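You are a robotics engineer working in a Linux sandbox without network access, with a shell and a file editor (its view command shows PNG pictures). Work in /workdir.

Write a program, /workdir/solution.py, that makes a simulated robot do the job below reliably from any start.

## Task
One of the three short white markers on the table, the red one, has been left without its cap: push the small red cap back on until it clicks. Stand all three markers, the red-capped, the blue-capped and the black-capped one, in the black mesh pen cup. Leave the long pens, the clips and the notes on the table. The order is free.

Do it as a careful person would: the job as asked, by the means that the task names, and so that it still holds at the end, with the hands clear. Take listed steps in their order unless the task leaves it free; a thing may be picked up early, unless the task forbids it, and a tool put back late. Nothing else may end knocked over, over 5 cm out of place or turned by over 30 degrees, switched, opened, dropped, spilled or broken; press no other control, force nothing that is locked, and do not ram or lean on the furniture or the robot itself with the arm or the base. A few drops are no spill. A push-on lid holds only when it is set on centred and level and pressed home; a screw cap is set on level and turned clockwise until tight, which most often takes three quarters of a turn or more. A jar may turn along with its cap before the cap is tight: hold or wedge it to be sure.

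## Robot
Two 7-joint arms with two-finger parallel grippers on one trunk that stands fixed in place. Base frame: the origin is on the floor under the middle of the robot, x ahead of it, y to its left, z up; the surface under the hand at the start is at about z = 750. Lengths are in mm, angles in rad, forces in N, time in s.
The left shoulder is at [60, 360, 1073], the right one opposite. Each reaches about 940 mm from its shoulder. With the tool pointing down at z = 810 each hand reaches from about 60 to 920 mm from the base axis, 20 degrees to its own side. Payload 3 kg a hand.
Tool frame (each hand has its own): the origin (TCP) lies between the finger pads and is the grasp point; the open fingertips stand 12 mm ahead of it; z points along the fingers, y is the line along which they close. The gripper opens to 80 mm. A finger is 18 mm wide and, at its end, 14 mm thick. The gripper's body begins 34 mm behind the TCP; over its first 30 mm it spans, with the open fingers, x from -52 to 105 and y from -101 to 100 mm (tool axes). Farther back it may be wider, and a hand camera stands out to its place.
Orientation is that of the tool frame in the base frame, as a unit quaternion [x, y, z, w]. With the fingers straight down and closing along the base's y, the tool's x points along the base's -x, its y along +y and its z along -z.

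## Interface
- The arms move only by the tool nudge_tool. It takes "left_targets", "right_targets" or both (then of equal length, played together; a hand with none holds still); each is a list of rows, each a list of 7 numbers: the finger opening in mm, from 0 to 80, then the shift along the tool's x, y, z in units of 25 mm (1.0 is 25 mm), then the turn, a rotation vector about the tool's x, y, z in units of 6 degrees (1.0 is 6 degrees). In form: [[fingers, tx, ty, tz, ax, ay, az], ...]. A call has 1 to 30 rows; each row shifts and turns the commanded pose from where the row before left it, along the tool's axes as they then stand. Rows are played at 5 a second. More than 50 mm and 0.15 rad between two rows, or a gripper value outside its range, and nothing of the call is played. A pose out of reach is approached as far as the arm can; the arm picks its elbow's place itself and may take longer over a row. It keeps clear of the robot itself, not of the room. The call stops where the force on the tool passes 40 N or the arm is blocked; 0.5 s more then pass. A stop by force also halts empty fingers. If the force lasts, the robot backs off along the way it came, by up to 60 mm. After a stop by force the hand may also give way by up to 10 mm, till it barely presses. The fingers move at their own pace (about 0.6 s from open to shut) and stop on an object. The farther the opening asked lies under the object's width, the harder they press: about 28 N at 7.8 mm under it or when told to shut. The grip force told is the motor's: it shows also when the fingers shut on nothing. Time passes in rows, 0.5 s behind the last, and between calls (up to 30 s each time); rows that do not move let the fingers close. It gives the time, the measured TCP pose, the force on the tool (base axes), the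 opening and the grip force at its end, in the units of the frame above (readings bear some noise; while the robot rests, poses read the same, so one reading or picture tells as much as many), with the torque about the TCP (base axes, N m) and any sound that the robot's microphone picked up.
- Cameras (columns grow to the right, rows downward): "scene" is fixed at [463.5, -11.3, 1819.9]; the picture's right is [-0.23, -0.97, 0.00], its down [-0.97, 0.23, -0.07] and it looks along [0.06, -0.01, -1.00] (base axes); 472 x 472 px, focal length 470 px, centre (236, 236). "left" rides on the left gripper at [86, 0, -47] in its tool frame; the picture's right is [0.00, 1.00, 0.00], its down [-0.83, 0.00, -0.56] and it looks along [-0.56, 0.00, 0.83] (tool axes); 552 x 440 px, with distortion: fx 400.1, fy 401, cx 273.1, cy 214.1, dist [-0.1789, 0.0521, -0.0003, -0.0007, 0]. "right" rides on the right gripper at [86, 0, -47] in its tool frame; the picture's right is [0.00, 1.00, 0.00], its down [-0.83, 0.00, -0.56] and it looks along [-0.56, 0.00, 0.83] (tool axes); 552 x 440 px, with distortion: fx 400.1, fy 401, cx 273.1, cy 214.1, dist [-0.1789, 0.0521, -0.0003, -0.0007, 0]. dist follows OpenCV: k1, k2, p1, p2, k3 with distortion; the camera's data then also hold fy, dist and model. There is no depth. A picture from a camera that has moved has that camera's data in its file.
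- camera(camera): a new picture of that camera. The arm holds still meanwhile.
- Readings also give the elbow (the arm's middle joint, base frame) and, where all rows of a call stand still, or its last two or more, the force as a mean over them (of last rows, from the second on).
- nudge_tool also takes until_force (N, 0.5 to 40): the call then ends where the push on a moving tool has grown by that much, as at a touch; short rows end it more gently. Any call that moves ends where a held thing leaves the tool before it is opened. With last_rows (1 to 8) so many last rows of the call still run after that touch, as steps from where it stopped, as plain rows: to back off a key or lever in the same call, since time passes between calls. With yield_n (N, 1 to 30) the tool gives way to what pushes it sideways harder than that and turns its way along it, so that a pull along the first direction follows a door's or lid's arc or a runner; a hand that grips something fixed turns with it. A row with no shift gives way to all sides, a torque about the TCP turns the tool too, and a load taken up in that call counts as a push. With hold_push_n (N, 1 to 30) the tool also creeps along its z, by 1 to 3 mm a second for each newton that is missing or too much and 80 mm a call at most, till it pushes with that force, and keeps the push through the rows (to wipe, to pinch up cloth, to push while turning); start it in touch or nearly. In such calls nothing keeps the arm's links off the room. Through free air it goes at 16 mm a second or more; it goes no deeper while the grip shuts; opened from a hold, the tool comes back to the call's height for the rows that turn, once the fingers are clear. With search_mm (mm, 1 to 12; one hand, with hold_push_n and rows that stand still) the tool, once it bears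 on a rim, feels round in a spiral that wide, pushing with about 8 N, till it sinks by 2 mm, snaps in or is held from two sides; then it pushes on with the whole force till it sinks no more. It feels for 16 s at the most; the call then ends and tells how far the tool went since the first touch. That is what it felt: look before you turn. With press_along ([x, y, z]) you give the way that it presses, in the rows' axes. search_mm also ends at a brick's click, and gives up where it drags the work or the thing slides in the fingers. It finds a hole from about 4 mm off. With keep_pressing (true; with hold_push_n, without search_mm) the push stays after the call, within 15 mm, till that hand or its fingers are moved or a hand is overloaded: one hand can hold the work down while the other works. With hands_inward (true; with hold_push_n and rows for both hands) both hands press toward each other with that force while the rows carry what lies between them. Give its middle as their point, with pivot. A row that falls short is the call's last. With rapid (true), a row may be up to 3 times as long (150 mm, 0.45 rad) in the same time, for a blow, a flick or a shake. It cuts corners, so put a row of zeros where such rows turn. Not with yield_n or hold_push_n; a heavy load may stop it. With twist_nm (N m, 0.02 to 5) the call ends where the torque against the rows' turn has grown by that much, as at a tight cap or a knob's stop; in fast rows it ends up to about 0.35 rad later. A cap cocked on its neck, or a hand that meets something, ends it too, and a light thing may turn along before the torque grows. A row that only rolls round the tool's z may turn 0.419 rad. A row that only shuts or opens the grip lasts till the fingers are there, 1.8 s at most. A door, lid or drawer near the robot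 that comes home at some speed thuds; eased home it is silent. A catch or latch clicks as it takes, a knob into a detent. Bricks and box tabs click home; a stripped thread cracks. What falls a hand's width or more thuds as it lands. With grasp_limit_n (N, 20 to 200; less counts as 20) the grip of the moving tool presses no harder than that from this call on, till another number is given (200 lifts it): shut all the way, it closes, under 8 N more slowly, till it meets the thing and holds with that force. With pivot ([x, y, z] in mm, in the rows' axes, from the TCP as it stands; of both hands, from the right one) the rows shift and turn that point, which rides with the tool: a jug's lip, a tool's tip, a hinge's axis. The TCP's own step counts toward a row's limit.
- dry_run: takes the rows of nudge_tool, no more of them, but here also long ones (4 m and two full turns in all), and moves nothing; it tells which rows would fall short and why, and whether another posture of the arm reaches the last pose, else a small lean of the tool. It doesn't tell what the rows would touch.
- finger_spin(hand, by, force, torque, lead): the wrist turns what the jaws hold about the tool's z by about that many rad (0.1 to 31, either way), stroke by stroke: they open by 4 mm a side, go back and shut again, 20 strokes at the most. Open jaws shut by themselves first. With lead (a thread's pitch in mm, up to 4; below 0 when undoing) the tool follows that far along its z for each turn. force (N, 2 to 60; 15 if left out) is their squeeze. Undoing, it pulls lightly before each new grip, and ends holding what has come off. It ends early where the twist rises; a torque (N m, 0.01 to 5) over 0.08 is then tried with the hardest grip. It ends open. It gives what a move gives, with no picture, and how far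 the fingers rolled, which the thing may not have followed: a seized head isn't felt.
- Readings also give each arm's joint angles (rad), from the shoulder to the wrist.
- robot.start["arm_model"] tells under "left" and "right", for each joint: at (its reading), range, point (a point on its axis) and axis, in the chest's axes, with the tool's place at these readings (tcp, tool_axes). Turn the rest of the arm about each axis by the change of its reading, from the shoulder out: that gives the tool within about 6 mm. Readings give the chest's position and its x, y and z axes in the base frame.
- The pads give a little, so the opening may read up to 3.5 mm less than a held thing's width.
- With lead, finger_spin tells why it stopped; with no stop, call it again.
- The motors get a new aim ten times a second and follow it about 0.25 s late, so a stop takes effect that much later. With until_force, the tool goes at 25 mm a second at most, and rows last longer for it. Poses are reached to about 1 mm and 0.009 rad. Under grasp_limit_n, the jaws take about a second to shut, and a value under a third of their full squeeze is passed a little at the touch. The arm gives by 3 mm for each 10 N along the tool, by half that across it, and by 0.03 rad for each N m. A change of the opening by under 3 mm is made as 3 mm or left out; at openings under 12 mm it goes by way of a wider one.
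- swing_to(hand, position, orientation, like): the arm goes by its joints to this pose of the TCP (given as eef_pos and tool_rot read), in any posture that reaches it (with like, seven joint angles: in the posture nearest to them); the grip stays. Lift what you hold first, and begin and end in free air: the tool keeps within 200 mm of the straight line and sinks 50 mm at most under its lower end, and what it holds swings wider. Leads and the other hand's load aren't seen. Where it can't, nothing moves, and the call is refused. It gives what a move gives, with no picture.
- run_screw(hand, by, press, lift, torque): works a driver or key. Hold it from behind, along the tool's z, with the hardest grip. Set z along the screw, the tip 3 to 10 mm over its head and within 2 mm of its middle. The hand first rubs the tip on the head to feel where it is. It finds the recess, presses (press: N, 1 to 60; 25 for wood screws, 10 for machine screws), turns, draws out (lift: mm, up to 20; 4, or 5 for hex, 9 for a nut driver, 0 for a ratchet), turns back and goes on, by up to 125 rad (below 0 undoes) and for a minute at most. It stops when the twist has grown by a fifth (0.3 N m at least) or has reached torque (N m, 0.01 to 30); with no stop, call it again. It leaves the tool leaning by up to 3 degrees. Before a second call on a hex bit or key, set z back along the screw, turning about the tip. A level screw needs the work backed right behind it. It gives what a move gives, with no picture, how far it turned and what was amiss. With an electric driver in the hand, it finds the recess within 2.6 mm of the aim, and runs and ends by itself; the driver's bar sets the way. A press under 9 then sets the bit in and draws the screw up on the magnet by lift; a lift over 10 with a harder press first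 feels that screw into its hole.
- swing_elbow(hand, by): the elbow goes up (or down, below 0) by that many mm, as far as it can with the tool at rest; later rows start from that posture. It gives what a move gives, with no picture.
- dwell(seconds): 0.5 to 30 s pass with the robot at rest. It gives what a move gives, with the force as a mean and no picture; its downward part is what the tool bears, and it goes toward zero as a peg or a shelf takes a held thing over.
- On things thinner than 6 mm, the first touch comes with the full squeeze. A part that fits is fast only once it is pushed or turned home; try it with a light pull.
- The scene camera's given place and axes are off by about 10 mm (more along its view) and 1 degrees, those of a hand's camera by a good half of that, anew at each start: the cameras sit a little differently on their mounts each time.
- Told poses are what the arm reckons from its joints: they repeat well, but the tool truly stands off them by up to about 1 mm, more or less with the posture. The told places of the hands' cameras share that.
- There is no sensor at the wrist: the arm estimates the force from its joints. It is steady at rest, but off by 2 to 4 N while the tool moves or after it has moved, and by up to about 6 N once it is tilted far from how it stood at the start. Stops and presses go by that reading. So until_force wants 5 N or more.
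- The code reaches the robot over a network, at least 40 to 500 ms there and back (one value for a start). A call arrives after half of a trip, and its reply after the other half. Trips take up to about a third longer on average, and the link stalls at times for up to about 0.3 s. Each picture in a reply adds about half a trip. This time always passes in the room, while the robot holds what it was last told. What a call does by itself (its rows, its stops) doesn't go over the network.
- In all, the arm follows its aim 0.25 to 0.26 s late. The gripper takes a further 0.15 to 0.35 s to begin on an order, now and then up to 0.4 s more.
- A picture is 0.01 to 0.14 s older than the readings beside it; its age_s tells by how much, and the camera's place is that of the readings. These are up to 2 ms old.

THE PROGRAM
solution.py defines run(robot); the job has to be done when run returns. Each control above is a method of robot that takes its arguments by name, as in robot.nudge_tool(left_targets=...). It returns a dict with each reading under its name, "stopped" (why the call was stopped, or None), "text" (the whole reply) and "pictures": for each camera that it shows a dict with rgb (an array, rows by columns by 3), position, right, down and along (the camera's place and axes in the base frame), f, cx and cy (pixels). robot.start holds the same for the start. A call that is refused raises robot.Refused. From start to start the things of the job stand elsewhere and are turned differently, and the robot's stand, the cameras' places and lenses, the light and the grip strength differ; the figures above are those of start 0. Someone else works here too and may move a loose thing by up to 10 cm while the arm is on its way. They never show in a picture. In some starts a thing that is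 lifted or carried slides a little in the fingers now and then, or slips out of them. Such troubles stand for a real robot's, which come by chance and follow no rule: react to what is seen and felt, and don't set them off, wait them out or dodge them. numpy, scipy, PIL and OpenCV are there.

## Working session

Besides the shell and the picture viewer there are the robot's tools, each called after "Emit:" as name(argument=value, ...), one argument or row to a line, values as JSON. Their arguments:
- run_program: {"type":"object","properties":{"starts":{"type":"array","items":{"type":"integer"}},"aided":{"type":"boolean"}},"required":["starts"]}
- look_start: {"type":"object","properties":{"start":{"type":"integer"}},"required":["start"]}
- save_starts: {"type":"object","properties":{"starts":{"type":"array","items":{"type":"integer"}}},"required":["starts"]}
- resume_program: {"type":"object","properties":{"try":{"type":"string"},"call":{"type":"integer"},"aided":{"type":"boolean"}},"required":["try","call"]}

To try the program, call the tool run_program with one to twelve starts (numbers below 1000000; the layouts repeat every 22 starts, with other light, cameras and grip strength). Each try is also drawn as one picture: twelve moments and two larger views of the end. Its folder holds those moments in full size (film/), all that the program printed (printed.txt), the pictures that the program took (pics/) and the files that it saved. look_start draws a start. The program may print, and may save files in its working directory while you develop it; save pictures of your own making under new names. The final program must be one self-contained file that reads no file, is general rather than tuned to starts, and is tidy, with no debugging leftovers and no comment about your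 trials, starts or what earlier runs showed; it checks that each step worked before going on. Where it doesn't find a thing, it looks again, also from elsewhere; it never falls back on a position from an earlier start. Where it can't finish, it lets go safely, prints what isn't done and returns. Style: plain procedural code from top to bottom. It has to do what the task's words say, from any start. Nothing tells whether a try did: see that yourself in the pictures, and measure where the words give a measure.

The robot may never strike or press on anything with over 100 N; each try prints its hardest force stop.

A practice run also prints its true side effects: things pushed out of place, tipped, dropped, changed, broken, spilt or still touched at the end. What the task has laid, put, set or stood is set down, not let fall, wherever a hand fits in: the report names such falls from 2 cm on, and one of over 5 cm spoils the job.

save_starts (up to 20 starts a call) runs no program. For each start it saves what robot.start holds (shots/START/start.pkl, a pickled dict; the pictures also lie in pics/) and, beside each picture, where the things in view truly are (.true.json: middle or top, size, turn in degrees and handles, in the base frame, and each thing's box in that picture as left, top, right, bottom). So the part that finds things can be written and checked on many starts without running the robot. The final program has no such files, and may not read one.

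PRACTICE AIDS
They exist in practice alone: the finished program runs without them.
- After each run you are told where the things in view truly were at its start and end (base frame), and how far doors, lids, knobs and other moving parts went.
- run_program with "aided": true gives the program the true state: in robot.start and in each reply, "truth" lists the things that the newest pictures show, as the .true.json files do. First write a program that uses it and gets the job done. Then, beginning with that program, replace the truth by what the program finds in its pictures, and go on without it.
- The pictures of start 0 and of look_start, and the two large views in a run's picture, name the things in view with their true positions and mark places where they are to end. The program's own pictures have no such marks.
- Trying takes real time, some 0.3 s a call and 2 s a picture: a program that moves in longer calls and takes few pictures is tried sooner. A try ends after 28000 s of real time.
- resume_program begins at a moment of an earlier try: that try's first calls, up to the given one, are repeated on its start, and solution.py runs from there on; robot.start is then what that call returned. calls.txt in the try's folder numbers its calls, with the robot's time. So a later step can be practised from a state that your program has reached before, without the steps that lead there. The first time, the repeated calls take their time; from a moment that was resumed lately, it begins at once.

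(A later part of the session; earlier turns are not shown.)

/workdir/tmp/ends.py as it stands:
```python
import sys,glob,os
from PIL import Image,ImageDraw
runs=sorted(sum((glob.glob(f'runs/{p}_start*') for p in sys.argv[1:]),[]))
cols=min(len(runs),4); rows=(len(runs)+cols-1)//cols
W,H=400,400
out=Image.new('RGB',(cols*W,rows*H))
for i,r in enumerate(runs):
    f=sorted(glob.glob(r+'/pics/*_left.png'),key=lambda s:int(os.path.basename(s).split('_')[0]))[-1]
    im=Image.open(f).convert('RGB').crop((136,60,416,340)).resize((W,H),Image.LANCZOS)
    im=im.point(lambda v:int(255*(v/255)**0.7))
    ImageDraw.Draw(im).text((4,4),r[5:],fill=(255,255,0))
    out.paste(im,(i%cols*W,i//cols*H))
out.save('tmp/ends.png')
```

Emit:
run_program(
  starts=[22004,33006,44009,55010,66012,77015],
  aided=false,
)

```text
start 22004: the program ran to its end; ended at 344 s after 153 calls; force stops 0; side effects: none; picture: runs/028_start22004/film.png
truly, at the start (base frame, mm): red marker middle [759.0, -156.0, 755.0], turned 15.0 degrees; pen cup middle [775.0, 173.0, 799.0], turned 31.0 degrees; blue marker middle [419.0, -135.0, 755.0], turned 0.0 degrees; black marker middle [493.0, 129.0, 755.0], turned -30.0 degrees; black pen button middle [647.0, -173.0, 768.0], slid to -0.0 (shut 0.0, open 7.0); marker cap middle [513.0, 163.0, 755.0], turned -30.0 degrees; medium pink clip jaw middle [604.0, -215.0, 756.0], turned to -0.0 degrees (shut 0.0, open 36.0); pen cap middle [583.0, -159.0, 757.0], turned -101.0 degrees; upper medium pink clip handle middle [616.0, -196.0, 754.0], turned to -0.0 degrees (shut 0.0, open 163.0); gel pen middle [598.0, -120.0, 761.0], turned -141.0 degrees; black pen refill middle [633.0, -184.0, 755.0], slid to -0.0 (shut 0.0,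 open 7.0); gel pen middle [588.0, -242.0, 755.0], turned 113.0 degrees; medium binder clip middle [603.0, -216.0, 753.0], turned 58.0 degrees; lower medium pink clip handle middle [616.0, -196.0, 752.0], turned to -0.0 degrees (shut 0.0, open 163.0); capped pen middle [638.0, -167.0, 757.0], turned -101.0 degrees; memo note middle [593.0, -183.0, 751.0], its own corners [[629.0, -142.0, 751.0], [553.0, -147.0, 751.0], [558.0, -223.0, 756.0], [633.0, -218.0, 750.0]], 100% lying open
truly, at the end (base frame, mm): red marker middle [758.0, 168.0, 797.0], turned 136.0 degrees; pen cup middle [774.0, 175.0, 799.0], turned 30.0 degrees; blue marker middle [764.0, 190.0, 797.0], turned 135.0 degrees; black marker middle [756.0, 180.0, 798.0], turned 172.0 degrees; black pen button middle [522.0, -272.0, 756.0], slid to -0.0 (shut 0.0, open 7.0); memo note middle [557.0, -257.0, 750.0], its own corners [[538.0, -307.0, 750.0], [607.0, -276.0, 750.0], [577.0, -207.0, 750.0], [507.0, -237.0, 750.0]], 100% lying open; storage box middle [678.0, -439.0, 798.0], turned -87.0 degrees; gel pen middle [588.0, -242.0, 755.0], turned 113.0 degrees; storage box lid middle [687.0, -584.0, 827.0], turned to 182.3 degrees (shut 0.0, open 182.0); medium pink clip jaw middle [604.0, -215.0, 756.0], turned to -0.0 degrees (shut 0.0, open 36.0); medium binder clip middle [603.0, -216.0, 753.0], turned 58.0 degrees; memo note middle [646.0, -270.0, 750.0], its own corners [[685.0, -234.0, 750.0], [609.0, -231.0, 750.0], [607.0, -307.0, 750.0], [683.0, -310.0, 750.0]], 100% lying open; memo note middle [546.0, -155.0, 750.0], its own corners [[578.0, -198.0, 750.0], [589.0, -123.0, 750.0], [514.0, -111.0, 750.0], [503.0, -186.0, 750.0]], 100% lying open; memo note middle [593.0, -183.0, 751.0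], its own corners [[629.0, -142.0, 751.0], [553.0, -147.0, 750.0], [558.0, -223.0, 756.0], [633.0, -218.0, 750.0]], 100% lying open; large green clip jaw middle [672.0, -260.0, 758.0], turned to -0.0 degrees (shut 0.0, open 36.0); upper medium pink clip handle middle [616.0, -196.0, 754.0], turned to -0.0 degrees (shut 0.0, open 163.0)
truly, parts that move: black pen button slides from 0 (shut) to 7 (open) mm: -0 at the start, -0 to -0 on the way, -0 at the end; medium pink clip jaw turns from 0 (shut) to 36 (open) degrees: -0 at the start, -0 to -0 on the way, -0 at the end; upper medium pink clip handle turns from 0 (shut) to 163 (open) degrees: -0 at the start, -0 to -0 on the way, -0 at the end; black pen refill slides from 0 (shut) to 7 (open) mm: -0 at the start, -0 to -0 on the way, -0 at the end; lower medium pink clip handle turns from 0 (shut) to 163 (open) degrees: -0 at the start, -0 to -0 on the way, -0 at the end; storage box lid turns from 0 (shut) to 182 (open) degrees: 182.3 at the start, 182.3 to 182.3 on the way, 182.3 at the end; large green clip jaw turns from 0 (shut) to 36 (open) degrees: -0 at the start, -0 to -0 on the way, -0 at the end; clear pen refill slides from 0 (shut) to 7 (open) mm: -0 at the start, -0 to -0 on the way, -0 at the end
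The red marker is capped, and all three markers stand in the cup.

start 33006: the program ran to its end; ended at 348 s after 154 calls; force stops 0; side effects: none; picture: runs/028_start33006/film.png
truly, at the start (base frame, mm): red marker middle [809.0, -155.0, 755.0], turned 15.0 degrees; pen cup middle [693.0, 261.0, 799.0], turned -101.0 degrees; blue marker middle [469.0, -134.0, 755.0], turned 0.0 degrees; black marker middle [543.0, 129.0, 755.0], turned -30.0 degrees; black pen button middle [571.0, -271.0, 756.0], slid to -0.0 (shut 0.0, open 7.0); memo note middle [607.0, -257.0, 750.0], its own corners [[588.0, -307.0, 750.0], [658.0, -276.0, 750.0], [627.0, -207.0, 750.0], [557.0, -237.0, 750.0]], 100% lying open; gel pen middle [638.0, -241.0, 755.0], turned 113.0 degrees; medium pink clip jaw middle [654.0, -214.0, 756.0], turned to -0.0 degrees (shut 0.0, open 36.0); medium binder clip middle [653.0, -215.0, 753.0], turned 58.0 degrees; pen cap middle [630.0, -170.0, 756.0], turned 84.0 degrees; memo note middle [596.0, -155.0, 750.0], its own corners [[628.0, -198.0, 750.0], [639.0, -123.0, 750.0], [564.0, -111.0, 750.0], [552.0, -187.0, 750.0]], 100% lying open; memo note middle [643.0, -183.0, 751.0], its own corners [[679.0, -142.0, 751.0], [603.0, -147.0, 751.0], [608.0, -222.0, 756.0], [683.0, -218.0, 750.0]], 100% lying open; upper medium pink clip handle middle [666.0, -195.0, 754.0], turned to -0.0 degrees (shut 0.0, open 163.0); black pen button middle [692.0, -180.0, 766.0], slid to -0.0 (shut 0.0, open 7.0); lower medium pink clip handle middle [666.0, -195.0, 752.0], turned to -0.0 degrees (shut 0.0, open 163.0); memo note middle [696.0, -270.0, 750.0], its own corners [[735.0, -233.0, 750.0], [659.0, -231.0, 750.0], [657.0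, -307.0, 750.0], [733.0, -309.0, 750.0]], 100% lying open
truly, at the end (base frame, mm): red marker middle [680.0, 252.0, 797.0], turned 142.0 degrees; pen cup middle [693.0, 261.0, 799.0], turned -100.0 degrees; blue marker middle [683.0, 274.0, 797.0], turned 144.0 degrees; black marker middle [676.0, 263.0, 798.0], turned -167.0 degrees; black pen button middle [571.0, -271.0, 756.0], slid to -0.0 (shut 0.0, open 7.0); marker cap middle [664.0, 275.0, 831.0], turned 144.0 degrees; marker cap middle [661.0, 265.0, 834.0], turned -167.0 degrees; marker cap middle [661.0, 254.0, 831.0], turned 165.0 degrees; memo note middle [607.0, -257.0, 750.0], its own corners [[588.0, -307.0, 750.0], [658.0, -276.0, 750.0], [627.0, -207.0, 750.0], [557.0, -237.0, 750.0]], 100% lying open; gel pen middle [638.0, -241.0, 755.0], turned 113.0 degrees; storage box middle [728.0, -439.0, 798.0], turned -87.0 degrees; storage box lid middle [737.0, -584.0, 827.0], turned to 182.3 degrees (shut 0.0, open 182.0); medium pink clip jaw middle [654.0, -214.0, 756.0], turned to -0.0 degrees (shut 0.0, open 36.0); medium binder clip middle [653.0, -215.0, 753.0], turned 58.0 degrees; memo note middle [696.0, -270.0, 750.0], its own corners [[735.0, -233.0, 750.0], [659.0, -231.0, 750.0], [657.0, -307.0, 750.0], [733.0, -309.0, 750.0]], 100% lying open; memo note middle [596.0, -155.0, 750.0], its own corners [[628.0, -198.0, 750.0], [639.0, -123.0, 750.0], [564.0, -111.0, 750.0], [552.0, -187.0, 750.0]], 100% lying open
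truly, parts that move: black pen button slides from 0 (shut) to 7 (open) mm: -0 at the start, -0 to -0 on the way, -0 at the end; medium pink clip jaw turns from 0 (shut) to 36 (open) degrees: -0 at the start, -0 to -0 on the way, -0 at the end; upper medium pink clip handle turns from 0 (shut) to 163 (open) degrees: -0 at the start, -0 to -0 on the way, -0 at the end; lower medium pink clip handle turns from 0 (shut) to 163 (open) degrees: -0 at the start, -0 to -0 on the way, -0 at the end; storage box lid turns from 0 (shut) to 182 (open) degrees: 182.3 at the start, 182.3 to 182.3 on the way, 182.3 at the end; black pen refill slides from 0 (shut) to 7 (open) mm: -0 at the start, -0 to -0 on the way, -0 at the end; clear pen refill slides from 0 (shut) to 7 (open) mm: -0 at the start, -0 to -0 on the way, -0 at the end; small pink clip jaw turns from 0 (shut) to 36 (open) degrees: -0 at the start, -0 to -0 on the way, -0 at the end
The red marker is capped, and all three markers stand in the cup.

start 44009: the program ran to its end; ended at 426 s after 165 calls; force stops 0; side effects: none; picture: runs/028_start44009/film.png
truly, at the start (base frame, mm): red marker middle [809.0, -156.0, 755.0], turned 15.0 degrees; pen cup middle [675.0, 159.0, 799.0], turned -3.0 degrees; blue marker middle [469.0, -135.0, 755.0], turned 0.0 degrees; black marker middle [543.0, 129.0, 755.0], turned -30.0 degrees; marker cap middle [563.0, 163.0, 755.0], turned -30.0 degrees; black pen button middle [572.0, -272.0, 756.0], slid to -0.0 (shut 0.0, open 7.0); memo note middle [607.0, -257.0, 750.0], its own corners [[588.0, -307.0, 750.0], [657.0, -276.0, 750.0], [627.0, -207.0, 750.0], [557.0, -238.0, 750.0]], 100% lying open; gel pen middle [638.0, -242.0,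 755.0], turned 113.0 degrees; medium pink clip jaw middle [654.0, -215.0, 756.0], turned to -0.0 degrees (shut 0.0, open 36.0); pen cap middle [630.0, -167.0, 756.0], turned 83.0 degrees; memo note middle [596.0, -155.0, 750.0], its own corners [[628.0, -198.0, 750.0], [639.0, -123.0, 750.0], [564.0, -111.0, 750.0], [552.0, -186.0, 750.0]], 100% lying open; medium binder clip middle [653.0, -215.0, 753.0], turned 58.0 degrees; black pen button middle [686.0, -185.0, 767.0], slid to -0.0 (shut 0.0, open 7.0); memo note middle [643.0, -183.0, 751.0], its own corners [[678.0, -142.0, 751.0], [603.0, -147.0, 751.0], [608.0, -223.0, 756.0], [684.0, -218.0, 750.0]], 100% lying open; upper medium pink clip handle middle [666.0, -196.0, 754.0], turned to -0.0 degrees (shut 0.0, open 163.0); lower medium pink clip handle middle [666.0, -196.0, 752.0], turned to -0.0 degrees (shut 0.0, open 163.0)
truly, at the end (base frame, mm): red marker middle [659.0, 154.0, 797.0], turned 137.0 degrees; pen cup middle [674.0, 160.0, 799.0], turned -4.0 degrees; blue marker middle [667.0, 175.0, 797.0], turned 135.0 degrees; black marker middle [658.0, 165.0, 798.0], turned 178.0 degrees; black pen button middle [572.0, -272.0, 756.0], slid to -0.0 (shut 0.0, open 7.0); memo note middle [607.0, -257.0, 750.0], its own corners [[588.0, -307.0, 750.0], [657.0, -276.0, 750.0], [627.0, -207.0, 750.0], [557.0, -238.0, 750.0]], 100% lying open; gel pen middle [638.0, -242.0, 755.0], turned 113.0 degrees; marker cap middle [649.0, 179.0, 831.0], turned 135.0 degrees; marker cap middle [644.0, 170.0, 834.0], turned 178.0 degrees; storage box middle [728.0, -439.0, 798.0], turned -87.0 degrees; marker cap middle [642.0, 160.0, 832.0], turned 161.0 degrees; storage box lid middle [737.0, -584.0, 827.0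], turned to 182.3 degrees (shut 0.0, open 182.0); medium pink clip jaw middle [654.0, -215.0, 756.0], turned to -0.0 degrees (shut 0.0, open 36.0); medium binder clip middle [653.0, -215.0, 753.0], turned 58.0 degrees; memo note middle [696.0, -270.0, 750.0], its own corners [[735.0, -234.0, 750.0], [659.0, -231.0, 750.0], [657.0, -307.0, 750.0], [733.0, -310.0, 750.0]], 100% lying open; memo note middle [596.0, -155.0, 750.0], its own corners [[628.0, -198.0, 750.0], [639.0, -123.0, 750.0], [564.0, -111.0, 750.0], [552.0, -186.0, 750.0]], 100% lying open
truly, parts that move: black pen button slides from 0 (shut) to 7 (open) mm: -0 at the start, -0 to -0 on the way, -0 at the end; medium pink clip jaw turns from 0 (shut) to 36 (open) degrees: -0 at the start, -0 to -0 on the way, -0 at the end; upper medium pink clip handle turns from 0 (shut) to 163 (open) degrees: -0 at the start, -0 to -0 on the way, -0 at the end; lower medium pink clip handle turns from 0 (shut) to 163 (open) degrees: -0 at the start, -0 to -0 on the way, -0 at the end; storage box lid turns from 0 (shut) to 182 (open) degrees: 182.3 at the start, 182.3 to 182.3 on the way, 182.3 at the end; black pen refill slides from 0 (shut) to 7 (open) mm: -0 at the start, -0 to -0 on the way, -0 at the end; clear pen refill slides from 0 (shut) to 7 (open) mm: -0 at the start, -0 to -0 on the way, -0 at the end; small pink clip jaw turns from 0 (shut) to 36 (open) degrees: -0 at the start, -0 to -0 on the way, -0 at the end
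The red marker is capped, and all three markers stand in the cup.

start 55010: the program ran to its end; ended at 420 s after 163 calls; force stops 0; side effects: none; picture: runs/028_start55010/film.png
truly, at the start (base frame, mm): red marker middle [809.0, -206.0, 755.0], turned 15.0 degrees; pen cup middle [722.0, 129.0, 799.0], turned 62.0 degrees; blue marker middle [469.0, -185.0, 755.0], turned 0.0 degrees; black marker middle [543.0, 79.0, 755.0], turned -30.0 degrees; marker cap middle [563.0, 113.0, 755.0], turned -30.0 degrees; black pen button middle [571.0, -322.0, 756.0], slid to -0.0 (shut 0.0, open 7.0); pen cap middle [629.0, -222.0, 757.0], turned -93.0 degrees; memo note middle [596.0, -205.0, 750.0], its own corners [[627.0, -248.0, 750.0], [639.0, -173.0, 750.0], [564.0, -161.0, 750.0], [552.0, -236.0, 750.0]], 100% lying open; marker cap middle [470.0, -145.0, 755.0], turned 0.0 degrees; memo note middle [607.0, -307.0, 750.0], its own corners [[588.0, -357.0, 750.0], [657.0, -326.0, 750.0], [627.0, -257.0, 750.0], [557.0, -287.0, 750.0]], 100% lying open; gel pen middle [638.0, -292.0, 755.0], turned 113.0 degrees; small pink clip jaw middle [604.0, -154.0, 755.0], turned to -0.0 degrees (shut 0.0, open 36.0); gel pen middle [642.0, -178.0, 761.0], turned -152.0 degrees; upper small pink clip handle middle [615.0, -168.0, 754.0], turned to -0.0 degrees (shut 0.0, open 165.0); black pen button middle [679.0, -240.0, 768.0], slid to -0.0 (shut 0.0, open 7.0); medium pink clip jaw middle [654.0, -265.0, 756.0], turned to -0.0 degrees (shut 0.0, open 36.0)
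truly, at the end (base frame, mm): red marker middle [706.0, 120.0, 797.0], turned 127.0 degrees; pen cup middle [722.0, 129.0, 799.0], turned 62.0 degrees; blue marker middle [714.0, 141.0, 796.0], turned 138.0 degrees; black marker middle [705.0, 133.0, 798.0], turned -177.0 degrees; black pen button middle [571.0, -322.0, 756.0], slid to -0.0 (shut 0.0, open 7.0); memo note middle [607.0, -307.0, 750.0], its own corners [[588.0, -357.0, 750.0], [657.0, -326.0, 750.0], [627.0, -257.0, 750.0], [557.0, -287.0, 750.0]], 100% lying open; gel pen middle [638.0, -292.0, 755.0], turned 113.0 degrees; medium pink clip jaw middle [654.0, -265.0, 756.0], turned to -0.0 degrees (shut 0.0, open 36.0); memo note middle [596.0, -205.0, 750.0], its own corners [[627.0, -248.0, 750.0], [639.0, -173.0, 750.0], [564.0, -161.0, 750.0], [552.0, -236.0, 750.0]], 100% lying open; medium binder clip middle [653.0, -266.0, 753.0], turned 58.0 degrees; pen cap middle [629.0, -222.0, 757.0], turned -93.0 degrees; storage box middle [728.0, -489.0, 798.0], turned -87.0 degrees; memo note middle [643.0, -233.0, 751.0], its own corners [[678.0, -192.0, 751.0], [602.0, -198.0, 751.0], [609.0, -273.0, 756.0], [684.0, -268.0, 750.0]], 100% lying open; memo note middle [696.0, -320.0, 750.0], its own corners [[735.0, -284.0, 750.0], [659.0, -281.0, 750.0], [657.0, -357.0, 750.0], [733.0, -360.0, 750.0]], 100% lying open; upper medium pink clip handle middle [666.0, -246.0, 754.0], turned to -0.0 degrees (shut 0.0, open 163.0); lower medium pink clip handle middle [666.0, -246.0, 752.0], turned to -0.0 degrees (shut 0.0, open 163.0)
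truly, parts that move: black pen button slides from 0 (shut) to 7 (open) mm: -0 at the start, -0 to -0 on the way, -0 at the end; small pink clip jaw turns from 0 (shut) to 36 (open) degrees: -0 at the start, -0 to -0 on the way, -0 at the end; upper small pink clip handle turns from 0 (shut) to 165 (open) degrees: -0 at the start, -0 to -0 on the way, -0 at the end; medium pink clip jaw turns from 0 (shut) to 36 (open) degrees: -0 at the start, -0 to -0 on the way, -0 at the end; upper medium pink clip handle turns from 0 (shut) to 163 (open) degrees: -0 at the start, -0 to -0 on the way, -0 at the end; black pen refill slides from 0 (shut) to 7 (open) mm: -0 at the start, -0 to -0 on the way, -0 at the end; clear pen refill slides from 0 (shut) to 7 (open) mm: -0 at the start, -0 to -0 on the way, -0 at the end; lower small pink clip handle turns from 0 (shut) to 165 (open) degrees: -0 at the start, -0 to -0 on the way, -0 at the end
The red marker is capped, and all three markers stand in the cup.

start 66012: the program ran to its end; ended at 400 s after 155 calls; force stops 0; side effects: none; picture: runs/028_start66012/film.png
truly, at the start (base frame, mm): red marker middle [759.0, -156.0, 755.0], turned 15.0 degrees; pen cup middle [649.0, 291.0, 799.0], turned 110.0 degrees; blue marker middle [419.0, -135.0, 755.0], turned 0.0 degrees; black marker middle [493.0, 129.0, 755.0], turned -30.0 degrees; black pen button middle [521.0, -272.0, 756.0], slid to -0.0 (shut 0.0, open 7.0); gel pen middle [588.0, -242.0, 755.0], turned 113.0 degrees; memo note middle [557.0, -257.0, 750.0], its own corners [[538.0, -307.0, 750.0], [607.0, -276.0, 750.0], [577.0, -207.0, 750.0], [507.0, -237.0, 750.0]], 100% lying open; pen cap middle [579.0, -171.0, 757.0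], turned 84.0 degrees; medium pink clip jaw middle [604.0, -215.0, 756.0], turned to -0.0 degrees (shut 0.0, open 36.0); black pen button middle [633.0, -187.0, 767.0], slid to -0.0 (shut 0.0, open 7.0); memo note middle [546.0, -155.0, 750.0], its own corners [[578.0, -198.0, 750.0], [589.0, -123.0, 750.0], [514.0, -111.0, 750.0], [503.0, -186.0, 750.0]], 100% lying open; medium binder clip middle [603.0, -215.0, 753.0], turned 58.0 degrees; memo note middle [593.0, -183.0, 751.0], its own corners [[628.0, -142.0, 751.0], [553.0, -147.0, 751.0], [558.0, -223.0, 756.0], [634.0, -218.0, 750.0]], 100% lying open; upper medium pink clip handle middle [616.0, -196.0, 754.0], turned to -0.0 degrees (shut 0.0, open 163.0); gel pen middle [593.0, -126.0, 761.0], turned -150.0 degrees; lower medium pink clip handle middle [616.0, -196.0, 752.0], turned to -0.0 degrees (shut 0.0, open 163.0)
truly, at the end (base frame, mm): red marker middle [635.0, 279.0, 797.0], turned 139.0 degrees; pen cup middle [649.0, 291.0, 799.0], turned 110.0 degrees; blue marker middle [638.0, 303.0, 797.0], turned 150.0 degrees; black marker middle [631.0, 292.0, 798.0], turned -164.0 degrees; marker cap middle [619.0, 303.0, 831.0], turned 150.0 degrees; marker cap middle [616.0, 293.0, 834.0], turned -164.0 degrees; marker cap middle [618.0, 280.0, 833.0], turned 170.0 degrees; black pen button middle [521.0, -272.0, 756.0], slid to -0.0 (shut 0.0, open 7.0); memo note middle [557.0, -257.0, 750.0], its own corners [[538.0, -307.0, 750.0], [607.0, -276.0, 750.0], [577.0, -207.0, 750.0], [507.0, -237.0, 750.0]], 100% lying open; storage box middle [678.0, -439.0, 798.0], turned -87.0 degrees; gel pen middle [588.0, -242.0, 755.0], turned 113.0 degrees; storage box lid middle [687.0, -584.0, 827.0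], turned to 182.3 degrees (shut 0.0, open 182.0); medium pink clip jaw middle [604.0, -215.0, 756.0], turned to -0.0 degrees (shut 0.0, open 36.0); medium binder clip middle [603.0, -215.0, 753.0], turned 58.0 degrees; memo note middle [646.0, -270.0, 750.0], its own corners [[685.0, -234.0, 750.0], [609.0, -231.0, 750.0], [607.0, -307.0, 750.0], [683.0, -310.0, 750.0]], 100% lying open; pen cap middle [579.0, -172.0, 757.0], turned 84.0 degrees
truly, parts that move: black pen button slides from 0 (shut) to 7 (open) mm: -0 at the start, -0 to -0 on the way, -0 at the end; medium pink clip jaw turns from 0 (shut) to 36 (open) degrees: -0 at the start, -0 to -0 on the way, -0 at the end; upper medium pink clip handle turns from 0 (shut) to 163 (open) degrees: -0 at the start, -0 to -0 on the way, -0 at the end; lower medium pink clip handle turns from 0 (shut) to 163 (open) degrees: -0 at the start, -0 to -0 on the way, -0 at the end; storage box lid turns from 0 (shut) to 182 (open) degrees: 182.3 at the start, 182.3 to 182.3 on the way, 182.3 at the end; black pen refill slides from 0 (shut) to 7 (open) mm: -0 at the start, -0 to -0 on the way, -0 at the end; clear pen refill slides from 0 (shut) to 7 (open) mm: -0 at the start, -0 to -0 on the way, -0 at the end; small pink clip jaw turns from 0 (shut) to 36 (open) degrees: -0 at the start, -0 to -0 on the way, -0 at the end
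The red marker is capped, and all three markers stand in the cup.

start 77015: the program ran to its end; ended at 385 s after 158 calls; force stops 0; side effects: none; picture: runs/028_start77015/film.png
truly, at the start (base frame, mm): red marker middle [809.0, -155.0, 755.0], turned 15.0 degrees; pen cup middle [703.0, 211.0, 799.0], turned 30.0 degrees; blue marker middle [469.0, -134.0, 755.0], turned 0.0 degrees; black marker middle [543.0, 129.0, 755.0], turned -30.0 degrees; marker cap middle [563.0, 163.0, 755.0], turned -30.0 degrees; marker cap middle [510.0, -30.0, 763.0], turned -90.0 degrees; memo note middle [596.0, -154.0, 750.0], its own corners [[628.0, -198.0, 750.0], [639.0, -123.0, 750.0], [564.0, -111.0, 750.0], [553.0, -186.0, 750.0]], 100% lying open; pen cap middle [630.0, -166.0, 756.0], turned 83.0 degrees; black pen refill middle [660.0, -43.0, 756.0], slid to -0.0 (shut 0.0, open 7.0); marker cap middle [470.0, -95.0, 755.0], turned 0.0 degrees; small pink clip jaw middle [604.0, -104.0, 755.0], turned to -0.0 degrees (shut 0.0, open 36.0); black pen button middle [572.0, -272.0, 756.0], slid to -0.0 (shut 0.0, open 7.0); upper small pink clip handle middle [615.0, -117.0, 754.0], turned to -0.0 degrees (shut 0.0, open 165.0); gel pen middle [645.0, -123.0, 761.0], turned -146.0 degrees; small binder clip middle [604.0, -104.0, 753.0], turned -50.0 degrees; lower small pink clip handle middle [615.0, -117.0, 752.0], turned to -0.0 degrees (shut 0.0, open 165.0)
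truly, at the end (base frame, mm): red marker middle [685.0, 205.0, 798.0], turned 132.0 degrees; pen cup middle [702.0, 212.0, 799.0], turned 29.0 degrees; blue marker middle [692.0, 227.0, 797.0], turned 141.0 degrees; black marker middle [684.0, 218.0, 798.0], turned -177.0 degrees; black pen button middle [572.0, -272.0, 756.0], slid to -0.0 (shut 0.0, open 7.0); memo note middle [607.0, -257.0, 750.0], its own corners [[588.0, -307.0, 750.0], [658.0, -276.0, 750.0], [627.0, -207.0, 750.0], [557.0, -237.0, 750.0]], 100% lying open; marker cap middle [675.0, 230.0, 833.0], turned 141.0 degrees; marker cap middle [670.0, 221.0, 835.0], turned -177.0 degrees; gel pen middle [638.0, -242.0, 755.0], turned 113.0 degrees; marker cap middle [670.0, 210.0, 833.0], turned 160.0 degrees; storage box middle [728.0, -439.0, 798.0], turned -87.0 degrees; storage box lid middle [737.0, -584.0, 827.0], turned to 182.3 degrees (shut 0.0, open 182.0); medium pink clip jaw middle [654.0, -215.0, 756.0], turned to -0.0 degrees (shut 0.0, open 36.0); medium binder clip middle [653.0, -215.0, 753.0], turned 58.0 degrees; memo note middle [696.0, -270.0, 750.0], its own corners [[735.0, -233.0, 750.0], [659.0, -231.0, 750.0], [657.0, -307.0, 750.0], [733.0, -309.0, 750.0]], 100% lying open; memo note middle [596.0, -154.0, 750.0], its own corners [[628.0, -198.0, 750.0], [639.0, -123.0, 750.0], [564.0, -111.0, 750.0], [553.0, -186.0, 750.0]], 100% lying open
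truly, parts that move: black pen refill slides from 0 (shut) to 7 (open) mm: -0 at the start, -0 to -0 on the way, -0 at the end; small pink clip jaw turns from 0 (shut) to 36 (open) degrees: -0 at the start, -0 to -0 on the way, -0 at the end; black pen button slides from 0 (shut) to 7 (open) mm: -0 at the start, -0 to -0 on the way, -0 at the end; upper small pink clip handle turns from 0 (shut) to 165 (open) degrees: -0 at the start, -0 to -0 on the way, -0 at the end; lower small pink clip handle turns from 0 (shut) to 165 (open) degrees: -0 at the start, -0 to -0 on the way, -0 at the end; medium pink clip jaw turns from 0 (shut) to 36 (open) degrees: -0 at the start, -0 to -0 on the way, -0 at the end; storage box lid turns from 0 (shut) to 182 (open) degrees: 182.3 at the start, 182.3 to 182.3 on the way, 182.3 at the end; clear pen refill slides from 0 (shut) to 7 (open) mm: -0 at the start, -0 to -0 on the way, -0 at the end
The red marker is capped, and all three markers stand in the cup.
```

```bash
cd /workdir && cmp solution.py tmp/final_v4.py && echo same && wc solution.py && python3 tmp/ends.py 028 && ls tmp/ends.png
```

```text
same
 1165  6882 57030 solution.py
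tmp/ends.png
```

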